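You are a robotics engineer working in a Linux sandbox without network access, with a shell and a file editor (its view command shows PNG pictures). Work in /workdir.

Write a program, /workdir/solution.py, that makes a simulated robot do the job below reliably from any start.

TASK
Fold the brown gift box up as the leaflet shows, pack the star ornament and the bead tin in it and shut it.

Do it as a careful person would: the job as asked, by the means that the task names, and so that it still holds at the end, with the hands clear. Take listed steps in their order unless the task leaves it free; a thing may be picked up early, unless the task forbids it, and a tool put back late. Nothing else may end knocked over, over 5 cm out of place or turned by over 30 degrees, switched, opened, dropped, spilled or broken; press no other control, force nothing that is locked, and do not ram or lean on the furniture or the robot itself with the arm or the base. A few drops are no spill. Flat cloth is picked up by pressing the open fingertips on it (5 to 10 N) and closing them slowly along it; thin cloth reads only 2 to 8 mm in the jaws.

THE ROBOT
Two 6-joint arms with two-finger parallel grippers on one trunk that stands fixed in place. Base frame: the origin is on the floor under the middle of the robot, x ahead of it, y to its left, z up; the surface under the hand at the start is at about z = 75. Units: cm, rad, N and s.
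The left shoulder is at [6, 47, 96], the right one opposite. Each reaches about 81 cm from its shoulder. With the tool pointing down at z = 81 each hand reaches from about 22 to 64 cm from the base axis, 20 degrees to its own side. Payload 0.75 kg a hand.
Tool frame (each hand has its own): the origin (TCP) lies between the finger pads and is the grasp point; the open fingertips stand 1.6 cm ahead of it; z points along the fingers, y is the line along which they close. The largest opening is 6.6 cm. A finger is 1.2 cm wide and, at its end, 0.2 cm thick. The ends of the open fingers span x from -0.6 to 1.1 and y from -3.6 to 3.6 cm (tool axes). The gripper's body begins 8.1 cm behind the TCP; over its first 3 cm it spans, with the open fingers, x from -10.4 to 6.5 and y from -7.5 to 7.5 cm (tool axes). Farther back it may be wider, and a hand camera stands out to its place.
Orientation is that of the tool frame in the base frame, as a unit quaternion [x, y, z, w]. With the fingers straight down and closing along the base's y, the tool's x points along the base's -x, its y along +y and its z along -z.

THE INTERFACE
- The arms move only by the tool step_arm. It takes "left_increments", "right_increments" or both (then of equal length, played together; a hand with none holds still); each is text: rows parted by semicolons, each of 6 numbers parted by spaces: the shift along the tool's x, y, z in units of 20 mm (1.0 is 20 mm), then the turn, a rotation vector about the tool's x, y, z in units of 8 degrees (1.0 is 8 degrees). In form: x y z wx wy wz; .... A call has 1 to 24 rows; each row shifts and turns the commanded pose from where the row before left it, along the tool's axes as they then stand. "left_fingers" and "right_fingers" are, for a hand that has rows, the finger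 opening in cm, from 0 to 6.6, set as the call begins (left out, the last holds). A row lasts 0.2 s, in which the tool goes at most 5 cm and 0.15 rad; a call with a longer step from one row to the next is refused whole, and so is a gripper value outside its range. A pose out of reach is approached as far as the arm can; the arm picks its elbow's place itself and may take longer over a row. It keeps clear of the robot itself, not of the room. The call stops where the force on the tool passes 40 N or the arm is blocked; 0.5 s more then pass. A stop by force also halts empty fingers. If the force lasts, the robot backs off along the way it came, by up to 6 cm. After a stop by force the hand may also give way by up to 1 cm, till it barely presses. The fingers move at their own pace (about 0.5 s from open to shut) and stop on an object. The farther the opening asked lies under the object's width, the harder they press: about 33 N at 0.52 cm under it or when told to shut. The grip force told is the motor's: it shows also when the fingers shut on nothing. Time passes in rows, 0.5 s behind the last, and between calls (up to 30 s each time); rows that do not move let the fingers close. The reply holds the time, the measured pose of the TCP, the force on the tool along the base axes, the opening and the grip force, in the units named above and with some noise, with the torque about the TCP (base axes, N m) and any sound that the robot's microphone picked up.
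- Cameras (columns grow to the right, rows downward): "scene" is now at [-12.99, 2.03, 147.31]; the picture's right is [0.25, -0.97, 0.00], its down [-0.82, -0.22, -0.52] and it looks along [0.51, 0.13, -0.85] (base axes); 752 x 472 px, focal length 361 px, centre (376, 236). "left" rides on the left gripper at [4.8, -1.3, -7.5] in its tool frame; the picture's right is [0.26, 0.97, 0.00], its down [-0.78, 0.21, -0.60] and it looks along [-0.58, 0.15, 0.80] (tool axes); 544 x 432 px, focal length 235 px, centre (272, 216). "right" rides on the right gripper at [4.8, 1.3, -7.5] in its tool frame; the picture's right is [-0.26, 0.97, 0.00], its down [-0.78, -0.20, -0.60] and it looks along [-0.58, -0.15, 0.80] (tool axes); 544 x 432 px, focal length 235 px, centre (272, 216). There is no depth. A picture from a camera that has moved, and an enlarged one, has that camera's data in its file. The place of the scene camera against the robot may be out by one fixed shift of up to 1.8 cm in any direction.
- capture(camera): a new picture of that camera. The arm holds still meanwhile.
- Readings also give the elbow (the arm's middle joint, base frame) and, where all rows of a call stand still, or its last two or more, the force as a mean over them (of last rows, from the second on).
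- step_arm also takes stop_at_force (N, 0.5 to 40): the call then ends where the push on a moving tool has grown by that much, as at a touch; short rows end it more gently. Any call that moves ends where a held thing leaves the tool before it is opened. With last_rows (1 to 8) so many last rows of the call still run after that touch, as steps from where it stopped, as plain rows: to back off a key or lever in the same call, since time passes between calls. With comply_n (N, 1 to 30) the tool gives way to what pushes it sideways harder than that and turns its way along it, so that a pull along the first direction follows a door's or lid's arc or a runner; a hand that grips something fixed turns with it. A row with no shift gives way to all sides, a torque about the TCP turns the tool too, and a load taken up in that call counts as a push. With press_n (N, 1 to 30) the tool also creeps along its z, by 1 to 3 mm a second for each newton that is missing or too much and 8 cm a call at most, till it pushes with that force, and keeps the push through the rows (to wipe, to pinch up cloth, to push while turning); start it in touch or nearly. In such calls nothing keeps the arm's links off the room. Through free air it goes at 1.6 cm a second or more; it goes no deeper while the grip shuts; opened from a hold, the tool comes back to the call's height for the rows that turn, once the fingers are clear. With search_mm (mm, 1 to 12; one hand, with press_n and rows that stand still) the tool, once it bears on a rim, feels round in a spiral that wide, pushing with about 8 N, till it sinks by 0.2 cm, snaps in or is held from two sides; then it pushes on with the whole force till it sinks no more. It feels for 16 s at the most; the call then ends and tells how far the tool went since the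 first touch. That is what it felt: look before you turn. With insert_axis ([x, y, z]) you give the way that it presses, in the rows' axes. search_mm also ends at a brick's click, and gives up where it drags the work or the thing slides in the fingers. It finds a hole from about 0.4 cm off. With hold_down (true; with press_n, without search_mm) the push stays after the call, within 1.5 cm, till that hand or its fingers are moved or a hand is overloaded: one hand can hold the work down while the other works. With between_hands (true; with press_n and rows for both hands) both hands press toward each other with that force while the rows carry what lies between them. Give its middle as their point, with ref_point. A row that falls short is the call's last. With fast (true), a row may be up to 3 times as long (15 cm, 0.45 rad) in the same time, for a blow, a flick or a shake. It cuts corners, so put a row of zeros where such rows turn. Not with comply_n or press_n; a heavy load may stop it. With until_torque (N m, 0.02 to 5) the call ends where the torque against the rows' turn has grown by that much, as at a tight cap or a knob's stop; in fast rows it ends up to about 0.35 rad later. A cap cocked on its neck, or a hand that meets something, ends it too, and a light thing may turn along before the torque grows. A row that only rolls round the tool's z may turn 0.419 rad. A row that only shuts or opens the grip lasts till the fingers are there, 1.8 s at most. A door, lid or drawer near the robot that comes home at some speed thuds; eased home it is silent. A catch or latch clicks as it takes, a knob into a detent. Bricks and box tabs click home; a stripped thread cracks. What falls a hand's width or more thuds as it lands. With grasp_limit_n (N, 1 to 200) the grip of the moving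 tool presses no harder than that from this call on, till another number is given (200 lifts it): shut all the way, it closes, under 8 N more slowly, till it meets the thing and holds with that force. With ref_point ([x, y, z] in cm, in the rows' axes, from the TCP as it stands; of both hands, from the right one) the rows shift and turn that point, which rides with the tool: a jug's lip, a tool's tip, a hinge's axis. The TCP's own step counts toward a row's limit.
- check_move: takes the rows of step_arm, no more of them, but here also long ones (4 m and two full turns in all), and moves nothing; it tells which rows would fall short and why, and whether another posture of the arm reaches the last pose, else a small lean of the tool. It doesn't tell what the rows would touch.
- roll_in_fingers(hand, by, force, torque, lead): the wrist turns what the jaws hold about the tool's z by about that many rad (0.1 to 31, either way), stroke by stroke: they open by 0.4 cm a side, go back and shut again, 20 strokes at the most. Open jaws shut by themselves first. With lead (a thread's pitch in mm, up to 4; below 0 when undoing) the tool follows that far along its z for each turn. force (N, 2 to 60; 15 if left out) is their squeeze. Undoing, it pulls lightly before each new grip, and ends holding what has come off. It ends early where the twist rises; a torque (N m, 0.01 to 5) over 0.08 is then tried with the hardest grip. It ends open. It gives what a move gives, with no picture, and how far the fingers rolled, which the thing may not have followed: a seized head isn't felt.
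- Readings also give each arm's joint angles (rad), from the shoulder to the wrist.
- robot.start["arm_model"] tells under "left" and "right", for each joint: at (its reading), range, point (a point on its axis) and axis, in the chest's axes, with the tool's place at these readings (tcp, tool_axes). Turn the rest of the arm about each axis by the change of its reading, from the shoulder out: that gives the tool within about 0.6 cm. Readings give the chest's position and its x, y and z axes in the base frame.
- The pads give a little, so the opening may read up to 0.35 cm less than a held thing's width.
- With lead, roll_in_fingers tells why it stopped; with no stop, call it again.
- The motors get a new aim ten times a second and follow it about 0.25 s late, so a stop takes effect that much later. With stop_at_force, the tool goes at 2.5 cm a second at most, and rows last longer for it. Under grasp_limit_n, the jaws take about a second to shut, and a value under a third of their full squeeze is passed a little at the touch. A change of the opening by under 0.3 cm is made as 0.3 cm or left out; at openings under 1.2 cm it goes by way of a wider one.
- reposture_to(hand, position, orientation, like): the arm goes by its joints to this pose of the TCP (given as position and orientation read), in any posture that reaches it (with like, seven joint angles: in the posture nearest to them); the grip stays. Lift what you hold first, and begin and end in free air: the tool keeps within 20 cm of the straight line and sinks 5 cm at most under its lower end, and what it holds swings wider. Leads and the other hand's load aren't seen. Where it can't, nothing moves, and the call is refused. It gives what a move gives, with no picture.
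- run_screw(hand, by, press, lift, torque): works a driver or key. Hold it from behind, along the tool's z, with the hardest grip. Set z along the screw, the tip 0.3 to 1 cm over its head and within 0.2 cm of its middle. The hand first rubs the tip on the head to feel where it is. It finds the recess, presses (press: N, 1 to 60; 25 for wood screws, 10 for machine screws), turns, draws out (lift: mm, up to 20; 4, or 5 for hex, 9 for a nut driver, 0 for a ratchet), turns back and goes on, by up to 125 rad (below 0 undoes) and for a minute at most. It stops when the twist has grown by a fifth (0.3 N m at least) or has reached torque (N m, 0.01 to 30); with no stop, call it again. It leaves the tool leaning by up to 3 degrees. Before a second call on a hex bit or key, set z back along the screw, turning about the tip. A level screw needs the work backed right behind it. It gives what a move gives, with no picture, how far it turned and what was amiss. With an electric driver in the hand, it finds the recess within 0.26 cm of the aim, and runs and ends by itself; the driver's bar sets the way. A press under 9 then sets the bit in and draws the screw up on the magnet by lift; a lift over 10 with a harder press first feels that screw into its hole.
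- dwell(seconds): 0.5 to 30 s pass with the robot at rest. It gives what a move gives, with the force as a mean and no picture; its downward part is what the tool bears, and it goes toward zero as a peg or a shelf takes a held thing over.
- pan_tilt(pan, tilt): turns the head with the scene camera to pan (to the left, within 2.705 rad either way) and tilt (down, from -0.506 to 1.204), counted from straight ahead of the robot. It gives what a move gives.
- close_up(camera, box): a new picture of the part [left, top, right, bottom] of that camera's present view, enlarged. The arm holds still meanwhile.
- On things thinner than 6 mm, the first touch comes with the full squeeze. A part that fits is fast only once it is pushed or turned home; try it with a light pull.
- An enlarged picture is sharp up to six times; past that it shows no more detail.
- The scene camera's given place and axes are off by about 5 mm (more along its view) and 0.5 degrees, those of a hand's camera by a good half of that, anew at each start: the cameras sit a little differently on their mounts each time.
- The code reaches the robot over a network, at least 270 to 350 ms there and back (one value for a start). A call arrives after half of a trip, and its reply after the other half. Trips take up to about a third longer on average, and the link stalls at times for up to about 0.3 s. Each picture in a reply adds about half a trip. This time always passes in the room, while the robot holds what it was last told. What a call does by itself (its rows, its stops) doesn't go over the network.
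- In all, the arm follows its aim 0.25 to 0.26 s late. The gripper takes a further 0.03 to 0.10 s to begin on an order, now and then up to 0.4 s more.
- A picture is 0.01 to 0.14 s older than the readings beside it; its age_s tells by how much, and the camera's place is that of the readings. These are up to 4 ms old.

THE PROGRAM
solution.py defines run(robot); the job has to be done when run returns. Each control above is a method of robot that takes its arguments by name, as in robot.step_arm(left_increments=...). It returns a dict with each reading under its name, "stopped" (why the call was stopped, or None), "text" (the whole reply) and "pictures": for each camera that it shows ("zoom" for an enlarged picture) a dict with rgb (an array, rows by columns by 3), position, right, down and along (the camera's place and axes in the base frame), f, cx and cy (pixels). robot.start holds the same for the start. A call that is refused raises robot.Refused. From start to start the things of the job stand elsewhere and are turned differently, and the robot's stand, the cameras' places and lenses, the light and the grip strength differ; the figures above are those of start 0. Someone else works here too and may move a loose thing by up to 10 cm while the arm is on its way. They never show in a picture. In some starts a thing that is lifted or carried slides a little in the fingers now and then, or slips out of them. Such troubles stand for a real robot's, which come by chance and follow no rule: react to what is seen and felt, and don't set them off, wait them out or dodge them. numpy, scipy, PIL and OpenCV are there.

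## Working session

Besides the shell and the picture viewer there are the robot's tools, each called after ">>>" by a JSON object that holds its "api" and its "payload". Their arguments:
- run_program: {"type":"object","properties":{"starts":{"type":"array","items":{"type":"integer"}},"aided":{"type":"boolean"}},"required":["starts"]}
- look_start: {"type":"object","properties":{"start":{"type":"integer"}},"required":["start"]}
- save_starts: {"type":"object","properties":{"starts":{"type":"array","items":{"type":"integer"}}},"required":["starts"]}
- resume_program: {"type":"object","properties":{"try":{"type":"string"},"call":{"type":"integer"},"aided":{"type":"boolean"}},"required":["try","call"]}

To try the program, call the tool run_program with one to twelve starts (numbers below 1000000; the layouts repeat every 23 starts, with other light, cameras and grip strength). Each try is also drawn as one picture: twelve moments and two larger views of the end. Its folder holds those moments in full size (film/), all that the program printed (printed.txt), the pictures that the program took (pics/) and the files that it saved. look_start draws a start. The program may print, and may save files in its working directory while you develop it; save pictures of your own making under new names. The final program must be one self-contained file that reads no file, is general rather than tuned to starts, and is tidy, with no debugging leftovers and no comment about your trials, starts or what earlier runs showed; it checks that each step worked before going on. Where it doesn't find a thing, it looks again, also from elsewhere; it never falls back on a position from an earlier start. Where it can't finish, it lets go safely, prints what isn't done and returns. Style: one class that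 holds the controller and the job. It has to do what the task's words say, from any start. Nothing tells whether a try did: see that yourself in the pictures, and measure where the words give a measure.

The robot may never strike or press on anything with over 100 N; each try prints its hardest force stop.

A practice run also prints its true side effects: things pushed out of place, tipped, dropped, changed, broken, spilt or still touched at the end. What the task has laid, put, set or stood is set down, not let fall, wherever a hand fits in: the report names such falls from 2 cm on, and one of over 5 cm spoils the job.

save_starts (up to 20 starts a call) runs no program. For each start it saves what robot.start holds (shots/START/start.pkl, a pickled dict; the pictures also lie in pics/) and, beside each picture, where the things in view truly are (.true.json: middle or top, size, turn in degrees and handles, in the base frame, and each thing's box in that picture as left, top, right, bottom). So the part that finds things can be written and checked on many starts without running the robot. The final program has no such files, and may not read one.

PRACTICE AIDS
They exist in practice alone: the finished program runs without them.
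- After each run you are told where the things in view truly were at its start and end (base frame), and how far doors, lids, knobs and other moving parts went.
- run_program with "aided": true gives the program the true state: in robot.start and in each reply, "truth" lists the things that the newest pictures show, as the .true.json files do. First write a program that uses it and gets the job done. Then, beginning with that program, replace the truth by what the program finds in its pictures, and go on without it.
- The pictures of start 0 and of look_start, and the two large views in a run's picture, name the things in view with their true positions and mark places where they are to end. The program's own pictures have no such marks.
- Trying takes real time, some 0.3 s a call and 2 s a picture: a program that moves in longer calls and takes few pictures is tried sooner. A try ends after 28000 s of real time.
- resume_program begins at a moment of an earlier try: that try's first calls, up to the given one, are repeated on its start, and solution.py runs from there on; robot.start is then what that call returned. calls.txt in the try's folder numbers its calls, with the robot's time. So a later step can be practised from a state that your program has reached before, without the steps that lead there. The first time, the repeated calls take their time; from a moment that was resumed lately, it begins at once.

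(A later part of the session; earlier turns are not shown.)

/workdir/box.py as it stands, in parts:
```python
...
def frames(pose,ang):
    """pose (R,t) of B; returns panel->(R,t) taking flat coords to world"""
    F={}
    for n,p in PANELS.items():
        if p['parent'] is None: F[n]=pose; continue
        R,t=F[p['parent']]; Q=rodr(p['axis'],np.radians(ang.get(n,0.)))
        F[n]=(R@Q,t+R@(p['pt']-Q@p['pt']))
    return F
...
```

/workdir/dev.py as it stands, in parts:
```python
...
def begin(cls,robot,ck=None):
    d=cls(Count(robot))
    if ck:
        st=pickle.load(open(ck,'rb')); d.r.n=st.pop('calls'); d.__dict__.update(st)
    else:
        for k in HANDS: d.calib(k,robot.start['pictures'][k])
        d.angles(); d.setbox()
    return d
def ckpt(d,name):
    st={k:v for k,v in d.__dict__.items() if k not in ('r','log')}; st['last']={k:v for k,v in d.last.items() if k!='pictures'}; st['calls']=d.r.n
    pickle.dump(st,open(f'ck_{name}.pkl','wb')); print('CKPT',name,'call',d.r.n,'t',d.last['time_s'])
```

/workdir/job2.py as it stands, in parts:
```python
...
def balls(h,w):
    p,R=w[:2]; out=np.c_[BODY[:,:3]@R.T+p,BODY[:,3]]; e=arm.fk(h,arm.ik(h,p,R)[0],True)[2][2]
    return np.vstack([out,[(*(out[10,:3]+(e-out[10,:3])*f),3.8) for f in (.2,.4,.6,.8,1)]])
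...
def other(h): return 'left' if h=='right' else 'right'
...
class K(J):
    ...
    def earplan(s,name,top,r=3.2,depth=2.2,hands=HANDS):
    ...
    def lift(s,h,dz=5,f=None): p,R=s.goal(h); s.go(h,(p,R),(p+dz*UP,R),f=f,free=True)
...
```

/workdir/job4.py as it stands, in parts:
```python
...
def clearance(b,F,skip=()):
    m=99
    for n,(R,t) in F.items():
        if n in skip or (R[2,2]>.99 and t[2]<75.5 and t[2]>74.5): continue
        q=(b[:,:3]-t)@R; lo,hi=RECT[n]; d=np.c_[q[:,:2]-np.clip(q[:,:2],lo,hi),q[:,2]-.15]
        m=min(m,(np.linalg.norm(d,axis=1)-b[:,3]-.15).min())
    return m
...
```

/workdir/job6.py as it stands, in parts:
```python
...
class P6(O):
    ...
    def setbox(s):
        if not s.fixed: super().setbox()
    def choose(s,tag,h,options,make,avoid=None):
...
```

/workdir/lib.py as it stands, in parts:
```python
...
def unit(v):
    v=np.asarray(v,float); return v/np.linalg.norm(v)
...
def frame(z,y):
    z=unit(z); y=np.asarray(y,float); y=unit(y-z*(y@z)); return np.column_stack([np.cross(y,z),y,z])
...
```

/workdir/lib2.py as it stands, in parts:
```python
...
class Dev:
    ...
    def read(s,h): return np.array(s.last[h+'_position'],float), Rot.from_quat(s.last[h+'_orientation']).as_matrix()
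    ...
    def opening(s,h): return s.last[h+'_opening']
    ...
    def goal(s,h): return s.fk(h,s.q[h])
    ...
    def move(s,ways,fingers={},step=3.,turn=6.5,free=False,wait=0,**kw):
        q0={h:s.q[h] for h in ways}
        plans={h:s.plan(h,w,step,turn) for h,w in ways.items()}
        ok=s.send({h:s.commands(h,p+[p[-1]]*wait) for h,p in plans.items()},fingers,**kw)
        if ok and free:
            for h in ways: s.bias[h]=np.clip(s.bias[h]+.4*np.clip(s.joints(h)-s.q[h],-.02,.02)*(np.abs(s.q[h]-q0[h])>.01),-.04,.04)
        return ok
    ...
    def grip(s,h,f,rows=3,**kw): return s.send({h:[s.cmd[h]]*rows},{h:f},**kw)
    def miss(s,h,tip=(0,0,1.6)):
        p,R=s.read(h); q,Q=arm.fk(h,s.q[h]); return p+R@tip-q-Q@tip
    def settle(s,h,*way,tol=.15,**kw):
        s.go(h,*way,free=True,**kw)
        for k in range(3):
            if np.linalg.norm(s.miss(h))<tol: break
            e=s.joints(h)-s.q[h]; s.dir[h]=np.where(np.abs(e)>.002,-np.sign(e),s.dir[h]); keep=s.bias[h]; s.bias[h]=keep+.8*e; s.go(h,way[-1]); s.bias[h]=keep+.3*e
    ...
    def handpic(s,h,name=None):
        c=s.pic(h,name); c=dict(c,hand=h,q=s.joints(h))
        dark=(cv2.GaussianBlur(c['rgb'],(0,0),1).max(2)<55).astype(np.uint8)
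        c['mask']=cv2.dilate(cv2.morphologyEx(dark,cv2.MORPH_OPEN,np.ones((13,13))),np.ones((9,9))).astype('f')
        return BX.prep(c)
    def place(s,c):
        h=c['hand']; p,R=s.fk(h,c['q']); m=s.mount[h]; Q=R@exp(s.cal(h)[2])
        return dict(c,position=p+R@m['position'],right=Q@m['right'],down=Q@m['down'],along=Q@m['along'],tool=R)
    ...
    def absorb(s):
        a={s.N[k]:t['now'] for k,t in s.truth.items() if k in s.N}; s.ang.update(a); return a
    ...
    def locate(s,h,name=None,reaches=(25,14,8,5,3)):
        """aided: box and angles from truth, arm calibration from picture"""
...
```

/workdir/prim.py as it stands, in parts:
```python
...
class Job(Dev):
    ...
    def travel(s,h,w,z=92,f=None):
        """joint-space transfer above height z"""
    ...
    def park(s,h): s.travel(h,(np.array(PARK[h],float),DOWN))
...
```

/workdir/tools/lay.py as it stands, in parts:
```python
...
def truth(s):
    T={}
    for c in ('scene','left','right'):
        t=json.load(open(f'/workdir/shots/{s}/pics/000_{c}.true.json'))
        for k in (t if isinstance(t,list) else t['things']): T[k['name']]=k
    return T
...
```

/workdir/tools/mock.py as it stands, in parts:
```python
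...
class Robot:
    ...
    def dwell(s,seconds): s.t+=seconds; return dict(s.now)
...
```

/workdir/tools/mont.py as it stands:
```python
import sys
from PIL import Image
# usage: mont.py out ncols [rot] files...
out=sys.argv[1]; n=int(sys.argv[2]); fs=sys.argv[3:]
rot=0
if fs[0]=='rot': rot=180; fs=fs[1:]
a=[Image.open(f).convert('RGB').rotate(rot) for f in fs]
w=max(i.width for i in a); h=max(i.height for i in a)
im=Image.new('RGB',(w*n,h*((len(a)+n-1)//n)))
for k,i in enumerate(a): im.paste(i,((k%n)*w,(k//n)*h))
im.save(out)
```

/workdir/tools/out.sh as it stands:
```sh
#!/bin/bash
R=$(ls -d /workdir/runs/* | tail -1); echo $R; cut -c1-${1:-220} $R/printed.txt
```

```bash
cd /workdir
cat > job7.py <<'E'
from job6 import *
class P7(P6):
    def rec(s,tag,h):
        s.pic('scene'); s.absorb(); c=s.handpic(h); s.absorb(); b=s.truth.get('box',{}); a=s.ang
        if b: s.setbox()
        old=getattr(s,'shown',{}); s.shown=dict(a)
        print(tag,b.get('centre'),b.get('yaw'),b.get('tilt'),' '.join('%s=%.0f'%(k,a[k]) for k in BX.PANELS if k in a and abs(a[k]-old.get(k,0))>.7),'op',s.opening(h),'miss',s.B[0].T@s.miss(h))
        s.n=getattr(s,'n',0)+1; k=s.place(c); cv2.imwrite('r%02d.png'%s.n,c['rgb'][...,::-1])
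        pickle.dump(dict(cam={a:k[a] for a in ('position','right','down','along','f','cx','cy','hand','q')},op=s.opening(h),ang=dict(s.ang),B=s.B,truth=s.truth,tag=tag,x=s.x.copy(),mount=s.mount[h]),open('r%02d.pkl'%s.n,'wb'))
    def ear3(s,name,top,h='right'):
        h,f,_=s.earplan(name,top,r=3.6,depth=1.8,hands=[h]); sa=89
        s.travel(h,f(s.ang[name],-3),f=2.5,z=86); s.locate(h); e0=s.ang[name]
        s.settle(h,f(e0,-.7)); s.go(h,f(e0),step=1.5); s.grip(h,0,3,grasp_limit_n=200); B=s.B
        s.go(h,*[f(e,sa=sa) for e in np.linspace(e0,top,12)]); s.r.dwell(seconds=4); s.rec('top',h); s.B=B
        s.go(h,*[f(e,sa=sa) for e in np.linspace(top,92,6)]); s.go(h,f(91,sa=sa),f(91,sa=sa),f(91,-3,sa=sa),f=2.5,free=True); s.rec('rest',h)
    def backup(s,tilt=25,h='right',o='left',r=1.8,lag=-7):
        A,a=s.B; q,Q=s.goal(o); e=s.W([0,8.3,0])
        def tilted(t): T=rot(A[:,0],-t); return (T@A,T@(a-e)+e),(T@(q-e)+e,T@Q)
        path=[(tilt*(1-k),47*k-2,8*min(1,3*k),lag*min(1,4*k)) for k in np.linspace(0,1,25)]; more=[(0,b,8,lag) for b in np.linspace(45,91,24)]; lid=[(0,85,22,0),(0,72,45,0),(0,66,55,0)]; end=(0,52,28,0)
        def make(g,phi,x):
            def f(t,b,l,fl,r=r):
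                s.B=tilted(t)[0]; w=s.on('flap',dict(back=b,lid=l,flap=fl),(x,-28.5-r),(np.sin(np.radians(phi)),np.cos(np.radians(phi))),g); s.B=A,a; return w
            return f,[f(*path[0],7)]+[f(*k) for k in path[::6]+more[::6]+lid],abs(phi)/20+abs(x)/5
        f=s.choose('backup',h,((1,-1),range(-30,31,10),(-3,0,3)),make,balls(o,(q,Q)))
        s.travel(h,f(*path[0],9),f=6.4,z=98); s.fixed=True
        s.go(o,*[tilted(t)[1] for t in np.linspace(0,tilt,6)],turn=4)
        s.go(h,f(*path[0],5.5),f(*path[0]),step=1.5); s.grip(h,0,3,grasp_limit_n=200); s.rec('held',h); assert s.opening(h)>.1
        for P in (path[:9],path[8:17],path[16:]): s.move({h:[f(*k) for k in P],o:[tilted(k[0])[1] for k in P]},step=9,turn=20); s.rec('down',h)
        for P in (more[:12],more[12:]): s.go(h,*[f(*k) for k in P],step=2.5); s.rec('up',h)
        s.r.dwell(seconds=3); s.rec('top',h)
        s.go(h,*[f(*k) for k in lid],step=2.5); s.r.dwell(seconds=3); s.rec('lid',h); s.go(h,f(*end),step=2.5); s.go(h,f(*end),f(*end),f(*end,8),f=3.5,free=True); s.fixed=False; s.rec('rest',h)
    def wing(s,name,top=158,h='right',r=3.4,depth=1.5):
        gx=1 if name[-1]=='L' else -1; B=s.B; keep=dict(s.ang)
        def make(g,psi):
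            z=(-gx*np.sin(np.radians(psi)),np.cos(np.radians(psi)))
            f=lambda w,d=depth:s.on(name,{name:w},(gx*(7.18+r)+z[0]*(d-depth),-26.45+depth+z[1]*(d-depth)),z,g)
            c=clearance(balls(h,f(top))[:13],BX.frames(s.B,s.ang),(name,'flap'))
            return f,[f(0,-3)]+[f(w) for w in np.linspace(0,top,7)]+[f(90,-3)],psi/30+3*max(0,.3-c)
        f=s.choose(name,h,((1,-1),(0,8,16,24,32)),make,balls(other(h),s.goal(other(h))))
        s.travel(h,f(s.ang[name],-3),f=3,z=100); s.locate(h); e0=s.ang[name]
        s.settle(h,f(e0,-.7)); s.go(h,f(e0),step=1.5); s.grip(h,0,3,grasp_limit_n=200)
        P=[f(e) for e in np.linspace(e0,top,12)]; Q=[f(e) for e in np.linspace(top,92,6)]; E=[f(90),f(90),f(90,-3)]
        s.go(h,*P); s.r.dwell(seconds=4); s.rec('top',h)
        s.go(h,*Q); s.go(h,*E,f=2.5,free=True); s.rec('rest',h)
E
cat > solution.py <<'E'
import sys; sys.path.insert(0,'/workdir')
from job7 import *
def run(robot):
    d=begin(P7,robot,'/workdir/runs/051_start0/ck_click.pkl')
    d.ear3('bearR',156); d.ear3('bearL',156); ckpt(d,'ears')
    d.backup(); ckpt(d,'back')
    d.wing('wingR'); d.wing('wingL'); ckpt(d,'wings')
E
cat > tools/mk.py <<'E'
import sys,os; sys.path.insert(0,'/workdir')
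import tools.mock as MK, lib2, pickle, runpy, re
ck=re.search(r"'(/workdir/runs/.*?pkl)'",open('/workdir/solution.py').read())[1]; st=pickle.load(open(ck,'rb'))
r=MK.Robot(0); r.now.update(st['last'])
for h in lib2.HANDS: r.now[h+'_position']=st['cmd'][h][0].tolist(); r.now[h+'_orientation']=lib2.Rot.from_matrix(st['cmd'][h][1]).as_quat().tolist()
lib2.Dev.locate=lambda s,*a,**k:None
def rec(s,tag,h):
    f=sys._getframe(1); fn=f.f_code.co_name; f=f.f_locals; name=f['S'].name if 'S' in f else f.get('name')
    if tag!='rest': return
    if fn=='backup': s.ang.update(back=51,lid=28)
    elif fn=='flap': s.ang.update(flap=64)
    elif name: s.ang[name]=90
import job7; job7.P7.rec=rec; os.makedirs('/tmp/mock',exist_ok=True); os.chdir('/tmp/mock')
runpy.run_path('/workdir/solution.py')['run'](r); print('time',r.t)
E
python tools/mk.py 2>&1 | grep -v taken | tail -20
```

```text
bearR (0.5497097946053708, 'right') (1, 0)
bearL (0.2627167444607981, 'right') (1, 0)
CKPT ears call 318 t 554.1
backup right (1, 30, -3) margin 0.10 gap 1.8 cost 2.1
CKPT back call 333 t 554.1
wingR right (-1, 8) margin 0.52 gap 6.5 cost 0.3
wingL right (1, 0) margin 0.43 gap 8.3 cost 0.5
CKPT wings call 358 t 554.1
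time 149.60000000000002
```

>>> {"api": "resume_program", "payload": {"try": "051_start0", "call": 296, "aided": true}}

```text
start 0: the program ran to its end; ended at 724 s after 97 calls; force stops 0; side effects: gift box front is still touched; gift box inner is still touched; picture: runs/053_start0/film.png
truly, at the start (base frame, cm): brown gift box middle [42.7, -3.7, 75.1], turned 168.0 degrees; star ornament middle [35.1, 19.8, 76.4], turned -58.0 degrees; brown gift box inside top [42.7, -3.9, 75.3], turned 168.0 degrees; bead tin middle [43.7, 23.2, 76.4], turned -68.0 degrees; brown gift box right back ear middle [30.6, -12.1, 75.1], turned to 0.0 degrees (shut 90.0, open 0.0); ornament board middle [39.5, 21.5, 75.3], turned -68.0 degrees; brown gift box right side middle [32.7, -1.6, 75.1], turned to -0.0 degrees (shut 90.0, open 0.0); brown gift box right front ear middle [35.0, 8.9, 75.1], turned to -0.0 degrees (shut 90.0, open 0.0); brown gift box back wall middle [40.5, -14.2, 75.1], turned to -0.0 degrees (shut 90.0, open 0.0); brown gift box inner wall middle [46.1, 12.4, 75.1], turned to 0.0 degrees (shut 90.0, open 0.0); brown gift box right lid wing middle [29.4, -22.6, 75.1], turned to 0.0 degrees (shut 90.0, open 0.0); brown gift box wall top middle [45.5, 9.6, 75.1], turned to -0.0 degrees (shut 90.0, open 0.0); brown gift box front wall middle [44.9, 6.8, 75.1], turned to -0.0 degrees (shut 90.0, open 0.0); folded yellow t-shirt middle [40.0, 41.5, 78.1], turned -89.0 degrees; brown gift box lid middle [38.4, -24.2, 75.1], turned to 0.0 degrees (shut 90.0, open 0.0); folded red t-shirt middle [41.0, 41.9, 76.0], turned -91.0 degrees
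truly, at the end (base frame, cm): brown gift box middle [37.1, -3.5, 75.2], turned -170.0 degrees; star ornament middle [35.0, 20.0, 76.4], turned -60.0 degrees; brown gift box inside top [37.1, -3.6, 75.3], turned -170.0 degrees; bead tin middle [43.7, 23.2, 76.4], turned -70.0 degrees; brown gift box inner wall middle [35.8, 4.0, 77.8], turned to 95.1 degrees (shut 90.0, open 0.0); brown gift box front wall middle [35.7, 4.6, 77.8], turned to 89.6 degrees (shut 90.0, open 0.0); brown gift box wall top middle [35.8, 4.3, 80.3], turned to 85.4 degrees (shut 90.0, open 0.0); brown gift box left front ear middle [40.5, 5.1, 77.8], turned to 89.6 degrees (shut 90.0, open 0.0); brown gift box lid flap middle [40.8, -26.1, 92.1], turned to -8.7 degrees (shut 90.0, open 0.0); brown gift box left lid wing middle [46.7, -17.4, 86.1], turned to 88.8 degrees (shut 90.0, open 0.0); brown gift box left side middle [44.7, -2.2, 77.8], turned to 89.2 degrees (shut 90.0, open 0.0); brown gift box right side middle [29.5, -4.7, 77.7], turned to 89.0 degrees (shut 90.0, open 0.0); brown gift box lid middle [39.8, -19.9, 84.6], turned to 10.2 degrees (shut 90.0, open 0.0); brown gift box left back ear middle [43.2, -10.6, 77.8], turned to 85.6 degrees (shut 90.0, open 0.0); brown gift box right back ear middle [33.6, -12.2, 77.8], turned to 85.4 degrees (shut 90.0, open 0.0); brown gift box right lid wing middle [32.3, -19.8, 86.0], turned to 85.6 degrees (shut 90.0, open 0.0)
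truly, parts that move: brown gift box right back ear turns from 90 (shut) to 0 (open) degrees: 0 at the start, 0 to 136.6 on the way, 85.4 at the end; brown gift box right side turns from 90 (shut) to 0 (open) degrees: -0 at the start, -0 to 91.3 on the way, 89 at the end; brown gift box right front ear turns from 90 (shut) to 0 (open) degrees: -0 at the start, -0 to 89.6 on the way, 89.6 at the end; brown gift box back wall turns from 90 (shut) to 0 (open) degrees: -0 at the start, -1 to 88.5 on the way, 41.5 at the end; brown gift box inner wall turns from 90 (shut) to 0 (open) degrees: 0 at the start, 0 to 95.1 on the way, 95.1 at the end; brown gift box right lid wing turns from 90 (shut) to 0 (open) degrees: 0 at the start, 0 to 145.8 on the way, 85.6 at the end; brown gift box wall top turns from 90 (shut) to 0 (open) degrees: -0 at the start, -0 to 87.8 on the way, 85.4 at the end; brown gift box front wall turns from 90 (shut) to 0 (open) degrees: -0 at the start, -0 to 90.4 on the way, 89.6 at the end
bearR (0.5497097946053708, 'right') (1, 0)
TEXT ['right hand out of reach, approached as far as the arm can: row 19 (row 19: the arm would meet the other arm; short by 0.3 cm and 0.07 rad)']
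top [37.1, -3.2, 75.2] -170.0 0 front=90 top=88 inner=93 sideL=89 fearL=90 bearL=79 sideR=89 fearR=90 bearR=136 op 0.2 miss [ 0. -0.  0.]
TEXT ['right hand out of reach, approached as far as the arm can: row 1 (row 1: the arm would meet the other arm; short by 0.6 cm and 0.122 rad)']
rest [37.1, -3.2, 75.2] -170.0 0 bearR=85 op 2.5 miss [-0.16 -0.15 -0.59]
bearL (0.26765450189876666, 'right') (1, 0)
top [38.0, -2.0, 75.2] -178.0 1 back=-1 bearL=144 op 0.2 miss [-0.53  0.36 -0.05]
rest [37.5, -2.9, 75.2] -171.0 0 bearL=85 op 2.5 miss [ 0.02  0.06 -0.07]
CKPT ears call 326 t 604.9
backup right (1, 30, -3) margin 0.09 gap 1.2 cost 2.1
held [36.9, -2.4, 78.7] -171.0 25  op 0.2 miss [-0.23  0.33 -0.05]
down [37.2, -2.8, 77.9] -171.0 18 front=90 lid=8 flap=-6 op 0.2 miss [-0.17  0.26  0.08]
down [37.2, -3.1, 76.7] -171.0 10 lid=11 op 0.2 miss [-0.17  0.13  0.12]
down [37.3, -3.2, 75.5] -171.0 2  op 0.2 miss [-0.2   0.06  0.12]
up [37.0, -3.3, 75.5] -171.0 2 back=61 flap=-5 bearL=88 bearR=87 op 0.2 miss [-0.36 -0.62 -0.09]
up [37.1, -3.3, 75.4] -171.0 1 back=87 lid=9 flap=-6 bearL=89 bearR=89 op 0.2 miss [-0.2  -0.63  0.07]
top [37.2, -3.3, 75.4] -171.0 2 back=88 lid=8 op 0.2 miss [-0.2  -0.63  0.07]
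lid [37.3, -3.3, 75.2] -170.0 0 front=90 top=86 inner=94 back=87 lid=29 flap=5 op 0.2 miss [-0.14  0.06  0.83]
rest [37.1, -3.4, 75.1] -170.0 0 back=40 lid=15 flap=1 bearL=86 bearR=85 op 3.47 miss [-0.37 -0.66  0.26]
CKPT back call 359 t 657.0
wingR right (1, 8) margin 0.42 gap 17.7 cost 0.4
top [37.3, -3.2, 75.2] -171.0 0 back=42 lid=8 flap=-21 wingR=146 op 0.39 miss [-0.38  0.09 -0.08]
rest [37.3, -3.3, 75.1] -171.0 0 back=41 lid=11 flap=-9 wingR=86 op 2.5 miss [-0.19 -0.1  -0.04]
wingL right (1, 16) margin 0.07 gap 16.3 cost 0.5
top [37.1, -3.5, 75.3] -171.0 1 lid=7 flap=-18 wingL=151 op 0.27 miss [ 0.01 -0.5   0.09]
rest [37.1, -3.5, 75.2] -170.0 0 lid=10 flap=-9 wingL=89 op 2.5 miss [-0.18 -0.21  0.28]
CKPT wings call 393 t 722.6
```

```bash
cd /workdir; tools/out.sh 200
```

```text
/workdir/runs/053_start0
bearR (0.5497097946053708, 'right') (1, 0)
TEXT ['right hand out of reach, approached as far as the arm can: row 19 (row 19: the arm would meet the other arm; short by 0.3 cm and 0.07 rad)']
top [37.1, -3.2, 75.2] -170.0 0 front=90 top=88 inner=93 sideL=89 fearL=90 bearL=79 sideR=89 fearR=90 bearR=136 op 0.2 miss [ 0. -0.  0.]
TEXT ['right hand out of reach, approached as far as the arm can: row 1 (row 1: the arm would meet the other arm; short by 0.6 cm and 0.122 rad)']
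rest [37.1, -3.2, 75.2] -170.0 0 bearR=85 op 2.5 miss [-0.16 -0.15 -0.59]
bearL (0.26765450189876666, 'right') (1, 0)
top [38.0, -2.0, 75.2] -178.0 1 back=-1 bearL=144 op 0.2 miss [-0.53  0.36 -0.05]
rest [37.5, -2.9, 75.2] -171.0 0 bearL=85 op 2.5 miss [ 0.02  0.06 -0.07]
CKPT ears call 326 t 604.9
backup right (1, 30, -3) margin 0.09 gap 1.2 cost 2.1
held [36.9, -2.4, 78.7] -171.0 25  op 0.2 miss [-0.23  0.33 -0.05]
down [37.2, -2.8, 77.9] -171.0 18 front=90 lid=8 flap=-6 op 0.2 miss [-0.17  0.26  0.08]
down [37.2, -3.1, 76.7] -171.0 10 lid=11 op 0.2 miss [-0.17  0.13  0.12]
down [37.3, -3.2, 75.5] -171.0 2  op 0.2 miss [-0.2   0.06  0.12]
up [37.0, -3.3, 75.5] -171.0 2 back=61 flap=-5 bearL=88 bearR=87 op 0.2 miss [-0.36 -0.62 -0.09]
up [37.1, -3.3, 75.4] -171.0 1 back=87 lid=9 flap=-6 bearL=89 bearR=89 op 0.2 miss [-0.2  -0.63  0.07]
top [37.2, -3.3, 75.4] -171.0 2 back=88 lid=8 op 0.2 miss [-0.2  -0.63  0.07]
lid [37.3, -3.3, 75.2] -170.0 0 front=90 top=86 inner=94 back=87 lid=29 flap=5 op 0.2 miss [-0.14  0.06  0.83]
rest [37.1, -3.4, 75.1] -170.0 0 back=40 lid=15 flap=1 bearL=86 bearR=85 op 3.47 miss [-0.37 -0.66  0.26]
CKPT back call 359 t 657.0
wingR right (1, 8) margin 0.42 gap 17.7 cost 0.4
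top [37.3, -3.2, 75.2] -171.0 0 back=42 lid=8 flap=-21 wingR=146 op 0.39 miss [-0.38  0.09 -0.08]
rest [37.3, -3.3, 75.1] -171.0 0 back=41 lid=11 flap=-9 wingR=86 op 2.5 miss [-0.19 -0.1  -0.04]
wingL right (1, 16) margin 0.07 gap 16.3 cost 0.5
top [37.1, -3.5, 75.3] -171.0 1 lid=7 flap=-18 wingL=151 op 0.27 miss [ 0.01 -0.5   0.09]
rest [37.1, -3.5, 75.2] -170.0 0 lid=10 flap=-9 wingL=89 op 2.5 miss [-0.18 -0.21  0.28]
CKPT wings call 393 t 722.6
```

```bash
cd /workdir
cat >> job7.py <<'E'
    def flap(s,top=120,h='right',r=1.8):
        b0,l0,f0=s.ang['back'],s.ang['lid'],s.ang['flap']
        path=[(b0,l0,f0),(b0,l0,30),(b0-2,l0-3,60),(36,3,90),(33,0,top)]; back=[(36,4,95),(b0,l0,72)]
        def make(g,phi,x):
            f=lambda b,l,a,r=r:s.on('flap',dict(back=b,lid=l,flap=a),(x,-28.5-r),(np.sin(np.radians(phi)),np.cos(np.radians(phi))),g)
            return f,[f(*path[0],7)]+[f(*k) for k in path+back]+[f(*back[-1],6)],abs(phi)/30+abs(x)/8
        f=s.choose('flap',h,((1,-1),range(-50,51,10),(-4,-2,0,2,4)),make,balls(other(h),s.goal(other(h))))
        s.travel(h,f(*path[0],7),f=3,z=100); s.locate(h)
        s.settle(h,f(*path[0],5)); s.go(h,f(*path[0]),step=1.5); s.grip(h,0,3,grasp_limit_n=200); s.rec('held',h)
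        s.go(h,*[f(*k) for k in path],step=2); s.r.dwell(seconds=3); s.rec('top',h)
        s.go(h,*[f(*k) for k in back],step=2); s.go(h,f(*back[-1]),f(*back[-1]),f(*back[-1],6),f=3,free=True); s.rec('rest',h)
    def pt(s,name,P,**a): R,t=BX.frames((np.eye(3),np.zeros(3)),{**s.ang,**a})[name]; return R@P+t,R
    def lefttool(s):
        def make(g,yaw,turn):
            def f(P,e=40,F=(0,0,0)): return s.at(P,rot(UP,turn)@rot([1,0,0],e-90)@frame(-UP,rot(UP,yaw)@[0,g,0]),TIP,F)
            return f,[f([0,7.7,5.6]),f([0,12,12]),f([0,6,10],35),f([0,5.5,5.5],55)],abs(turn)/20+(yaw==90)*.5
        return s.choose('tuck','left',((1,-1),(0,90),(-30,-15,0,15,30)),make)
    def close(s,h='right',o='left'):
        L=s.lefttool(); s.lift(o,6,f=2.5); s.travel(o,L([0,10,9]),f=0,z=86); s.locate(o); s.settle(o,L([0,7.75,6.3])); s.go(o,L([0,7.75,5.55]),L([0,7.75,5.5],F=(0,0,-16)),step=1); s.rec('holder',o)
        b0,l0=s.ang['back'],s.ang['lid']; sl=b0+l0
        path=[(b0,l0,11,sl-27,0),(62,10,8.5,25,1.5),(78,12,6,27,2.5),(90,14,4.6,27,4),(91,25,4.3,27,6),(91,40,4.1,27,6),(91,50,4,None,5),(91,58,4,None,4)]
        def make(g,phi):
            def f(b,l,d,e,F,off=0,w=6.2,Fy=0):
                P,R=s.pt('lid',[0,-13.26-d,-off],back=b,lid=l)
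                if e is None: e=np.degrees(np.arcsin((P[1]+8.35)/w))
                return s.at(P,rot([1,0,0],90-e)@rot([0,1,0],phi)@frame(-UP,[0,g,0]),TIP+[0,g*w/2,0],F*R[:,2]+[0,Fy,0])
            return f,[f(*path[0],3)]+[f(*k) for k in path],abs(phi)/20
        f=s.choose('push',h,((1,-1),range(-30,31,10)),make); s.f=None
        s.travel(h,f(*path[0],3.5),f=6.2,z=97); s.locate(h); s.go(h,f(*path[0],.8),free=True)
        for P in (path[:3],path[3:4],path[4:5],path[5:6],path[6:]): s.go(h,*[f(*k) for k in P],step=.6); s.rec('push',h)
        s.go(h,f(*path[-1],Fy=-1.5)); s.go(o,L([0,7.75,5.55]),L([0,11.5,8.6]),L([0,12,12.5]),free=True); s.rec('free',o); ckpt(s,'lean')
        s.tuck(L)
    def tuck(s,L=None,h='right',o='left',r=2.5,top=106):
        L=L or s.lefttool(); s.locate(o,'tuck'); l0,f0=s.ang['lid'],s.ang['flap']; q,Q=s.goal(h); F0=s.load[h]; k=.005*100/r
        def T(l,a,off=0):
            P,R=s.pt('flap',[0,-28.5-r,-off],lid=l,flap=a); F=k*max(0,a-f0)*(off==0); u=unit(s.pt('lid',[0,-13.26,0],lid=l)[0]-P)
            F=u*F/(u@R[:,2]); return L(P,35,F),(q,Q,F0-s.V([0,F[1],0])*.8)
        s.settle(o,T(l0,f0,1)[0])
        for P in ([(l0,f0),(l0,(f0+top)/2)],[(l0,top)],[(68,top),(72,top)],[(76,top),(79,top-3)]):
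            W=[T(*k) for k in P]; s.move({o:[w[0] for w in W],h:[w[1] for w in W]},step=.5); s.rec('tuck',o)
        s.move({o:[T(79,97,1.5)[0],L([0,10,11],45)],h:[(q,Q,F0)]}); s.rec('let',o)
        D=lambda l,off=0,F=0:L(s.pt('lid',[0,-27,-off],lid=l)[0],55,(0,0,-F))
        s.go(o,D(min(s.ang['lid'],79),1.5),free=True); s.go(o,D(80),D(90,F=5),D(91,F=10),step=.7); s.r.dwell(seconds=4); s.rec('pressed',o)
        s.go(h,(q,Q),(q-4*Q[:,2],Q),free=True); s.rec('off',o); s.go(o,D(90),D(90,5),free=True); s.rec('done',o); s.r.dwell(seconds=20); s.rec('later',o)
E
cat > solution.py <<'E'
import sys; sys.path.insert(0,'/workdir')
from job7 import *
def run(robot):
    d=begin(P7,robot,'/workdir/runs/053_start0/ck_wings.pkl')
    d.flap(); ckpt(d,'flap'); d.close(); d.park('left'); d.park('right'); d.rec('end','left')
E
sed -i "s/    if tag!='rest': return/    if tag=='free': s.ang.update(back=90,lid=58)\n    if tag!='rest': return/" tools/mk.py
python tools/mk.py 2>&1 | grep -v taken | tail -20
```

```text
flap right (1, 0, 0) margin 0.35 gap 5.4 cost 0.0
CKPT flap call 404 t 722.6
tuck left (1, 0, -15) margin 0.32 gap 9.0 cost 0.8
push right (1, 0) margin 0.37 gap 9.0 cost 0.0
CKPT lean call 421 t 722.6
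time 111.69999999999999
```

>>> {"api": "resume_program", "payload": {"try": "053_start0", "call": 393, "aided": true}}

```text
start 0: the program ran to its end; ended at 859 s after 87 calls; force stops 0; side effects: none; picture: runs/054_start0/film.png
truly, at the start (base frame, cm): brown gift box middle [42.7, -3.7, 75.1], turned 168.0 degrees; star ornament middle [35.1, 19.8, 76.4], turned -58.0 degrees; brown gift box inside top [42.7, -3.9, 75.3], turned 168.0 degrees; bead tin middle [43.7, 23.2, 76.4], turned -68.0 degrees; brown gift box right back ear middle [30.6, -12.1, 75.1], turned to 0.0 degrees (shut 90.0, open 0.0); ornament board middle [39.5, 21.5, 75.3], turned -68.0 degrees; brown gift box right side middle [32.7, -1.6, 75.1], turned to -0.0 degrees (shut 90.0, open 0.0); brown gift box right front ear middle [35.0, 8.9, 75.1], turned to -0.0 degrees (shut 90.0, open 0.0); brown gift box back wall middle [40.5, -14.2, 75.1], turned to -0.0 degrees (shut 90.0, open 0.0); brown gift box inner wall middle [46.1, 12.4, 75.1], turned to 0.0 degrees (shut 90.0, open 0.0); brown gift box right lid wing middle [29.4, -22.6, 75.1], turned to 0.0 degrees (shut 90.0, open 0.0); brown gift box wall top middle [45.5, 9.6, 75.1], turned to -0.0 degrees (shut 90.0, open 0.0); brown gift box front wall middle [44.9, 6.8, 75.1], turned to -0.0 degrees (shut 90.0, open 0.0); folded yellow t-shirt middle [40.0, 41.5, 78.1], turned -89.0 degrees; brown gift box lid middle [38.4, -24.2, 75.1], turned to 0.0 degrees (shut 90.0, open 0.0); folded red t-shirt middle [41.0, 41.9, 76.0], turned -91.0 degrees
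truly, at the end (base frame, cm): brown gift box middle [36.8, -0.4, 75.1], turned -169.0 degrees; star ornament middle [35.0, 20.0, 76.4], turned -60.0 degrees; brown gift box inside top [36.8, -0.6, 75.3], turned -169.0 degrees; bead tin middle [43.7, 23.2, 76.4], turned -70.0 degrees; brown gift box lid flap middle [39.5, -14.0, 95.0], turned to 67.2 degrees (shut 90.0, open 0.0); brown gift box right lid wing middle [31.9, -13.4, 87.1], turned to 85.6 degrees (shut 90.0, open 0.0); paint dabber middle [36.9, -41.0, 78.9], turned 104.0 degrees; folded yellow t-shirt middle [40.0, 41.5, 78.1], turned -89.0 degrees; brown gift box lid middle [39.4, -13.8, 86.3], turned to 28.3 degrees (shut 90.0, open 0.0); folded red t-shirt middle [41.0, 41.9, 76.0], turned -91.0 degrees; ornament board middle [39.4, 21.7, 75.3], turned -70.0 degrees; orange beaker middle [49.0, -41.1, 77.3], turned 90.0 degrees; brown gift box left lid wing middle [46.2, -10.6, 87.1], turned to 88.7 degrees (shut 90.0, open 0.0); brown gift box right back ear middle [33.6, -9.3, 77.8], turned to 85.8 degrees (shut 90.0, open 0.0); brown gift box wall top middle [35.2, 7.3, 80.3], turned to 83.5 degrees (shut 90.0, open 0.0); brown gift box back wall middle [38.7, -10.2, 77.0], turned to 47.0 degrees (shut 90.0, open 0.0)
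truly, parts that move: brown gift box right back ear turns from 90 (shut) to 0 (open) degrees: 0 at the start, 0 to 136.6 on the way, 85.8 at the end; brown gift box right side turns from 90 (shut) to 0 (open) degrees: -0 at the start, -0 to 91.3 on the way, 88.9 at the end; brown gift box right front ear turns from 90 (shut) to 0 (open) degrees: -0 at the start, -0 to 89.6 on the way, 89.6 at the end; brown gift box back wall turns from 90 (shut) to 0 (open) degrees: -0 at the start, -1 to 90.5 on the way, 47 at the end; brown gift box inner wall turns from 90 (shut) to 0 (open) degrees: 0 at the start, 0 to 95.6 on the way, 95.6 at the end; brown gift box right lid wing turns from 90 (shut) to 0 (open) degrees: 0 at the start, 0 to 145.8 on the way, 85.6 at the end; brown gift box wall top turns from 90 (shut) to 0 (open) degrees: -0 at the start, -0 to 87.8 on the way, 83.5 at the end; brown gift box front wall turns from 90 (shut) to 0 (open) degrees: -0 at the start, -0 to 90.4 on the way, 89.5 at the end
flap right (1, 0, 0) margin 0.35 gap 5.4 cost 0.0
held [37.1, -3.4, 75.2] -170.0 0  op 0.2 miss [ 0.05 -0.03  0.11]
top [37.3, -3.4, 75.2] -170.0 0 back=24 lid=13 flap=114 op 0.2 miss [0.46 0.6  0.25]
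rest [37.3, -3.4, 75.1] -170.0 0 flap=65 op 2.96 miss [ 0.28  0.05 -0.08]
CKPT flap call 411 t 749.4
tuck left (1, 0, -15) margin 0.32 gap 9.0 cost 0.8
holder [37.3, -3.4, 75.1] -170.0 0 top=84 back=39 op 0.0 miss [-0.22  0.2  -0.3 ]
push right (1, 0) margin 0.37 gap 9.0 cost 0.0
push [37.3, -3.4, 75.2] -170.0 0 back=73 lid=22 bearL=88 bearR=88 op 6.16 miss [-0.04  0.27  0.3 ]
push [37.3, -3.4, 75.2] -170.0 0 back=86 lid=24 bearL=89 bearR=89 op 6.16 miss [-0.19  0.54  0.33]
push [37.3, -3.4, 75.1] -170.0 0 back=90 lid=28 bearL=90 bearR=90 op 6.2 miss [-0.31  0.64  0.25]
push [37.3, -3.4, 75.1] -170.0 0 lid=40 op 6.24 miss [-0.21  0.31  0.05]
push [37.3, -3.4, 75.1] -170.0 0 lid=54 wingR=87 op 6.2 miss [-0.13  0.16  0.13]
free [37.4, -3.3, 75.1] -170.0 0  op 0.0 miss [-0.04 -0.25 -0.01]
CKPT lean call 444 t 792.5
tuck [37.4, -3.1, 75.1] -170.0 0 lid=53 flap=87 op 0.0 miss [ 0.34  0.06 -0.05]
tuck [37.4, -3.2, 75.1] -169.0 0 flap=110 op 0.0 miss [-0.22 -0.08 -0.34]
tuck [37.2, -3.0, 75.1] -170.0 0 flap=83 op 0.0 miss [-0.61 -0.82  0.51]
tuck [37.1, -2.9, 75.1] -170.0 0 lid=52 flap=66 op 0.0 miss [-0.63 -1.1   0.68]
let [37.1, -2.8, 75.1] -170.0 0 lid=49 wingR=86 op 0.0 miss [ 0.17 -0.14  0.09]
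pressed [37.1, -1.3, 75.1] -167.0 0 back=78 lid=48 flap=89 bearL=89 bearR=89 op 0.0 miss [-0.33  0.38 -1.28]
off [37.1, -1.3, 75.1] -167.0 0  op 0.0 miss [-0.34  0.5  -1.44]
done [37.0, -0.7, 75.1] -168.0 0 back=59 lid=31 flap=67 bearL=87 bearR=87 op 0.0 miss [0.08 0.01 0.16]
later [37.0, -0.7, 75.1] -168.0 0  op 0.0 miss [0.08 0.01 0.16]
end [36.8, -0.4, 75.1] -169.0 0 back=47 lid=28 bearR=86 op 0.0 miss [-0.58  0.02  0.02]
```

```bash
cd /workdir; ls runs/054_start0/ | tr '\n' ' '; python - <<'E'
import pickle,glob
for f in sorted(glob.glob('runs/054_start0/r*.pkl')):
    d=pickle.load(open(f,'rb')); print(f[-7:-4],d['tag'],{k:round(v,1) for k,v in d['ang'].items() if k in('back','lid','flap','wingL','wingR','sideL','sideR','bearL','bearR')})
E
```

```text
calls.txt ck_flap.pkl ck_lean.pkl film film.png moves.pkl pics printed.txt r69.pkl r69.png r70.pkl r70.png r71.pkl r71.png r72.pkl r72.png r73.pkl r73.png r74.pkl r74.png r75.pkl r75.png r76.pkl r76.png r77.pkl r77.png r78.pkl r78.png r79.pkl r79.png r80.pkl r80.png r81.pkl r81.png r82.pkl r82.png r83.pkl r83.png r84.pkl r84.png r85.pkl r85.png r86.pkl r86.png r87.pkl r87.png r88.pkl r88.png solution.py tuck.png r69 held {'bearR': 85.4, 'sideR': 89.0, 'back': 41.5, 'wingR': 85.6, 'lid': 10.8, 'sideL': 89.2, 'bearL': 85.5, 'wingL': 88.8, 'flap': -8.8}
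r70 top {'bearR': 85.4, 'sideR': 89.0, 'back': 24.0, 'wingR': 85.6, 'lid': 13.4, 'sideL': 89.2, 'bearL': 85.4, 'wingL': 88.8, 'flap': 113.6}
r71 rest {'bearR': 85.4, 'sideR': 89.0, 'back': 24.0, 'wingR': 85.6, 'lid': 13.5, 'sideL': 89.2, 'bearL': 85.4, 'wingL': 88.8, 'flap': 65.3}
r72 holder {'bearR': 85.4, 'sideR': 89.0, 'back': 38.7, 'wingR': 85.6, 'lid': 13.5, 'sideL': 89.2, 'bearL': 85.4, 'wingL': 88.8, 'flap': 65.3}
r73 push {'bearR': 88.3, 'sideR': 88.9, 'back': 73.2, 'wingR': 85.6, 'lid': 21.5, 'sideL': 89.1, 'bearL': 88.4, 'wingL': 88.8, 'flap': 65.1}
r74 push {'bearR': 89.3, 'sideR': 88.9, 'back': 86.2, 'wingR': 85.6, 'lid': 23.8, 'sideL': 89.1, 'bearL': 89.3, 'wingL': 88.8, 'flap': 65.1}
r75 push {'bearR': 90.0, 'sideR': 88.9, 'back': 90.5, 'wingR': 85.6, 'lid': 28.3, 'sideL': 89.1, 'bearL': 90.0, 'wingL': 88.8, 'flap': 65.1}
r76 push {'bearR': 90.0, 'sideR': 88.9, 'back': 90.5, 'wingR': 85.6, 'lid': 39.9, 'sideL': 89.1, 'bearL': 90.0, 'wingL': 88.8, 'flap': 65.0}
r77 push {'bearR': 90.1, 'sideR': 88.9, 'back': 90.5, 'wingR': 86.8, 'lid': 54.4, 'sideL': 89.1, 'bearL': 90.1, 'wingL': 88.8, 'flap': 65.0}
r78 free {'bearR': 90.0, 'sideR': 88.9, 'back': 90.5, 'wingR': 86.8, 'lid': 53.9, 'sideL': 89.1, 'bearL': 90.0, 'wingL': 88.8, 'flap': 65.0}
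r79 tuck {'bearR': 90.0, 'sideR': 88.9, 'back': 90.5, 'wingR': 86.7, 'lid': 53.0, 'sideL': 89.1, 'bearL': 90.0, 'wingL': 88.8, 'flap': 87.1}
r80 tuck {'bearR': 90.0, 'sideR': 88.9, 'back': 90.5, 'wingR': 86.7, 'lid': 52.9, 'sideL': 89.1, 'bearL': 90.0, 'wingL': 88.7, 'flap': 110.0}
r81 tuck {'bearR': 90.0, 'sideR': 88.9, 'back': 90.5, 'wingR': 86.7, 'lid': 52.5, 'sideL': 89.1, 'bearL': 90.0, 'wingL': 88.7, 'flap': 82.9}
r82 tuck {'bearR': 90.0, 'sideR': 88.9, 'back': 90.5, 'wingR': 86.7, 'lid': 51.8, 'sideL': 89.1, 'bearL': 90.0, 'wingL': 88.7, 'flap': 65.5}
r83 let {'bearR': 89.9, 'sideR': 88.9, 'back': 90.4, 'wingR': 86.0, 'lid': 49.1, 'sideL': 89.1, 'bearL': 89.9, 'wingL': 88.7, 'flap': 65.3}
r84 pressed {'bearR': 88.7, 'sideR': 88.9, 'back': 78.4, 'wingR': 85.6, 'lid': 48.1, 'sideL': 89.0, 'bearL': 88.7, 'wingL': 88.7, 'flap': 89.3}
r85 off {'bearR': 88.7, 'sideR': 88.9, 'back': 78.3, 'wingR': 85.6, 'lid': 48.3, 'sideL': 89.0, 'bearL': 88.7, 'wingL': 88.7, 'flap': 89.4}
r86 done {'bearR': 87.1, 'sideR': 88.9, 'back': 59.2, 'wingR': 85.6, 'lid': 31.3, 'sideL': 89.0, 'bearL': 87.2, 'wingL': 88.7, 'flap': 67.3}
r87 later {'bearR': 87.1, 'sideR': 88.9, 'back': 58.9, 'wingR': 85.6, 'lid': 31.2, 'sideL': 89.0, 'bearL': 87.1, 'wingL': 88.7, 'flap': 67.3}
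r88 end {'bearR': 85.8, 'sideR': 88.9, 'back': 47.0, 'wingR': 85.6, 'lid': 28.3, 'sideL': 89.0, 'bearL': 87.1, 'wingL': 88.7, 'flap': 67.2}
```

```bash
cd /workdir; python tools/mont.py m.png 3 runs/054_start0/r{77,78,79,80,81,82}.png
```

```text
(no output)
```

View /workdir/m.png

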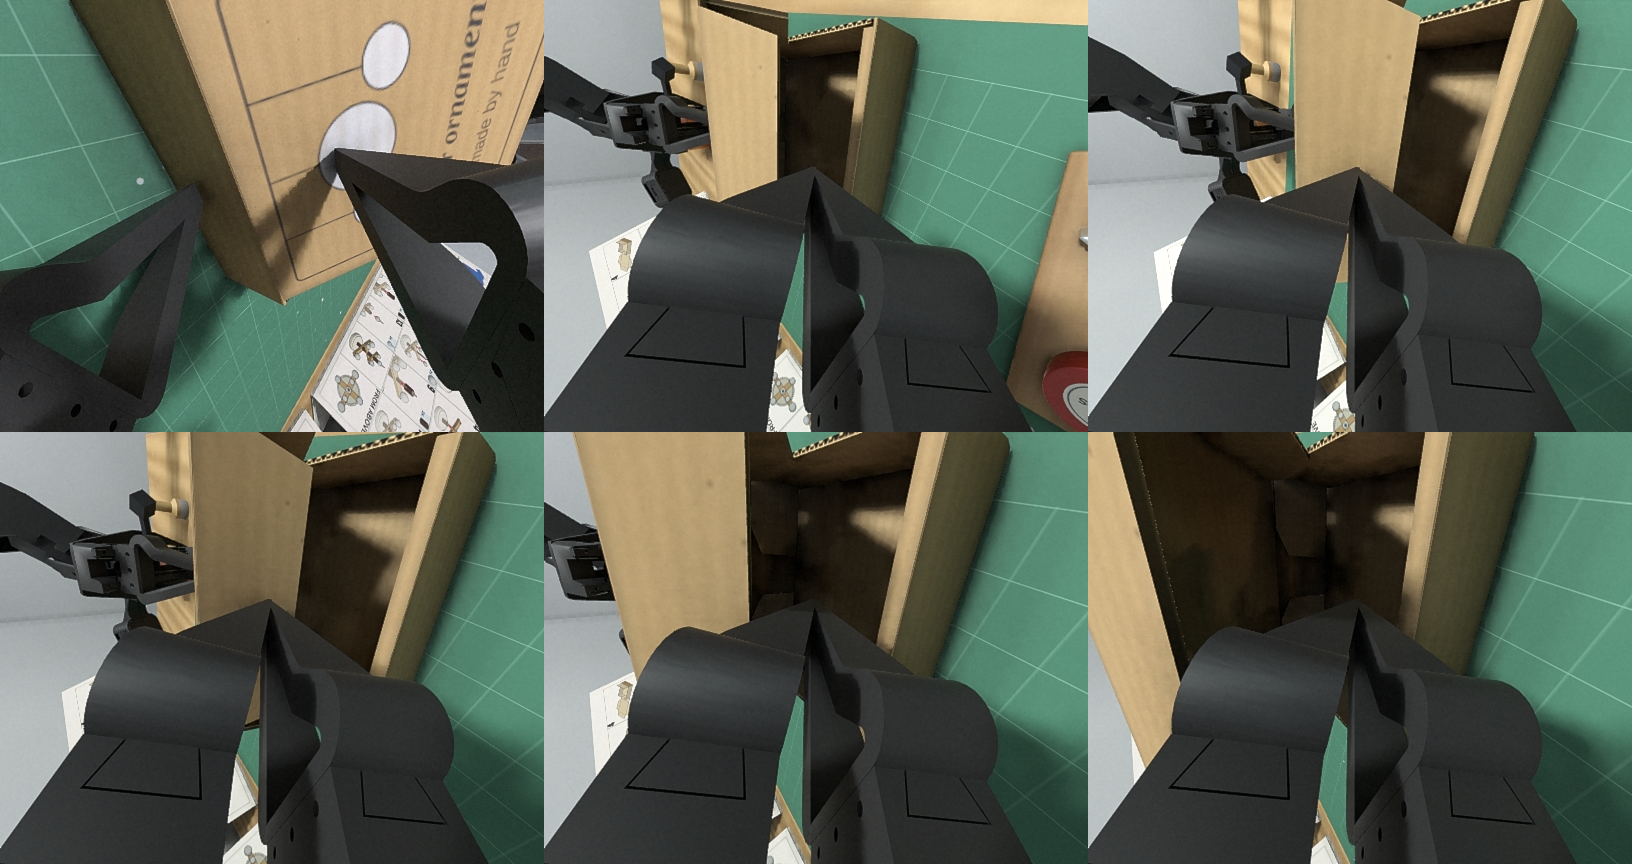

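```bash
cd /workdir
cat >> job7.py <<'E'
    def tuck(s,L=None,h='right',o='left',r=2.5,top=104,w=2.8):
        L=L or s.lefttool(); s.locate(o); l0,f0=s.ang['lid'],s.ang['flap']; q,Q=s.goal(h); F0=s.load[h]; k=.005*100/r
        def elev(l):
            P=s.pt('flap',[0,-28.5-r,0],lid=l,flap=top)[0]; C,R=s.pt('lid',[0,-28.5,0],lid=l)
            return np.degrees(np.arcsin(abs((P-C)@R[:,2])/w))*-1+90+(90-l)
        def make(g,turn):
            def T(l,a,off=0):
                P,R=s.pt('flap',[0,-28.5-r,-off],lid=l,flap=a); F=k*max(0,a-f0)*(off==0); u=unit(s.pt('lid',[0,-13.26,0],lid=l)[0]-P)
                F=u*F/(u@R[:,2])-UP*1.5*(l>l0)
                return s.at(P,rot([1,0,0],elev(l)-90)@rot([0,1,0],turn)@frame(-UP,[0,g,0]),TIP+[0,g*w/2,0],F),(q,Q,F0-s.V([0,F[1],0])*.8)
            return T,[T(*k)[0] for k in ((l0,f0,1.5),(l0,top),(68,top),(79,top))],abs(turn)/20+abs(s.ik(o,*T(l0,top)[0][:2])[0][5]-s.q[o][5])/3
        T=s.choose('tuck',o,((1,-1),range(-30,31,10)),make); print('elev',elev(l0),elev(79))
        s.go(o,T(l0,f0,3)[0],f=w,free=True); s.locate(o); s.settle(o,T(l0,f0,1)[0])
        for P in ([(l0,f0),(l0,(f0+top)/2)],[(l0,top)],[(62,top),(68,top)],[(73,top)],[(76,top),(79,top-3)]):
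            W=[T(*k) for k in P]; s.move({o:[w[0] for w in W],h:[w[1] for w in W]},step=.5); s.rec('tuck',o)
        p,R=s.goal(o); s.move({o:[(p-R[:,2]*1.5,R),(p-R[:,2]*3+2*UP,R)],h:[(q,Q,F0)]}); s.rec('let',o); ckpt(s,'in')
        D=lambda l,off=0,F=0:L(s.pt('lid',[0,-27,-off],lid=l)[0],55,(0,0,-F))
        s.go(o,D(min(s.ang['lid'],79),2.5),f=0,free=True); s.go(o,D(80),D(90,F=5),D(91,F=10),step=.7); s.r.dwell(seconds=4); s.rec('pressed',o)
        s.go(h,(q,Q),(q-4*Q[:,2],Q),free=True); s.rec('off',o); s.go(o,D(90),D(90,5),free=True); s.rec('done',o); s.r.dwell(seconds=20); s.rec('later',o)
E
cat > solution.py <<'E'
import sys; sys.path.insert(0,'/workdir')
from job7 import *
def run(robot):
    d=begin(P7,robot,'/workdir/runs/054_start0/ck_lean.pkl')
    d.tuck(); d.park('left'); d.park('right'); d.rec('end','left')
E
python tools/mk.py 2>&1 | grep -v taken | tail -20
```

```text
tuck left (1, 0, -15) margin 0.33 gap 9.0 cost 0.8
Traceback (most recent call last):
  File "/workdir/tools/mk.py", line 15, in <module>
    runpy.run_path('/workdir/solution.py')['run'](r); print('time',r.t)
    ~~~~~~~~~~~~~~~~~~~~~~~~~~~~~~~~~~~~~~~~~~~~~^^^
  File "/workdir/solution.py", line 5, in run
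    d.tuck(); d.park('left'); d.park('right'); d.rec('end','left')
    ~~~~~~^^
  File "/workdir/job7.py", line 100, in tuck
    T=s.choose('tuck',o,((1,-1),range(-30,31,10)),make); print('elev',elev(l0),elev(79))
  File "/workdir/job6.py", line 9, in choose
    f,P,cost=make(*k); m=s.margin(h,P)
             ~~~~^^^^
  File "/workdir/job7.py", line 99, in make
    return T,[T(*k)[0] for k in ((l0,f0,1.5),(l0,top),(68,top),(79,top))],abs(turn)/20+abs(s.ik(o,*T(l0,top)[0][:2])[0][5]-s.q[o][5])/3
              ~^^^^
  File "/workdir/job7.py", line 96, in T
    P,R=s.pt('flap',[0,-28.5-r,-off],lid=l,flap=a); F=k*max(0,a-f0)*(off==0); u=unit(s.pt('lid',[0,-13.26,0],lid=l)[0]-P)
                                                      ^
NameError: cannot access free variable 'k' where it is not associated with a value in enclosing scope. Did you mean: 'K'?
```

```bash
cd /workdir; python - <<'E'
s=open('job7.py').read()
s=s.replace("k=.005*100/r","kf=.005*100/r").replace("F=k*max(0,a-f0)","F=kf*max(0,a-f0)")
open('job7.py','w').write(s)
E
python tools/mk.py 2>&1 | grep -v taken | tail -20
```

```text
tuck left (1, 0, -15) margin 0.33 gap 9.0 cost 0.8
tuck left (1, 10) margin 0.35 gap 9.0 cost 0.8
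elev 57.21376827862567 32.11376827862523
CKPT in call 452 t 792.5
time 55.1
```

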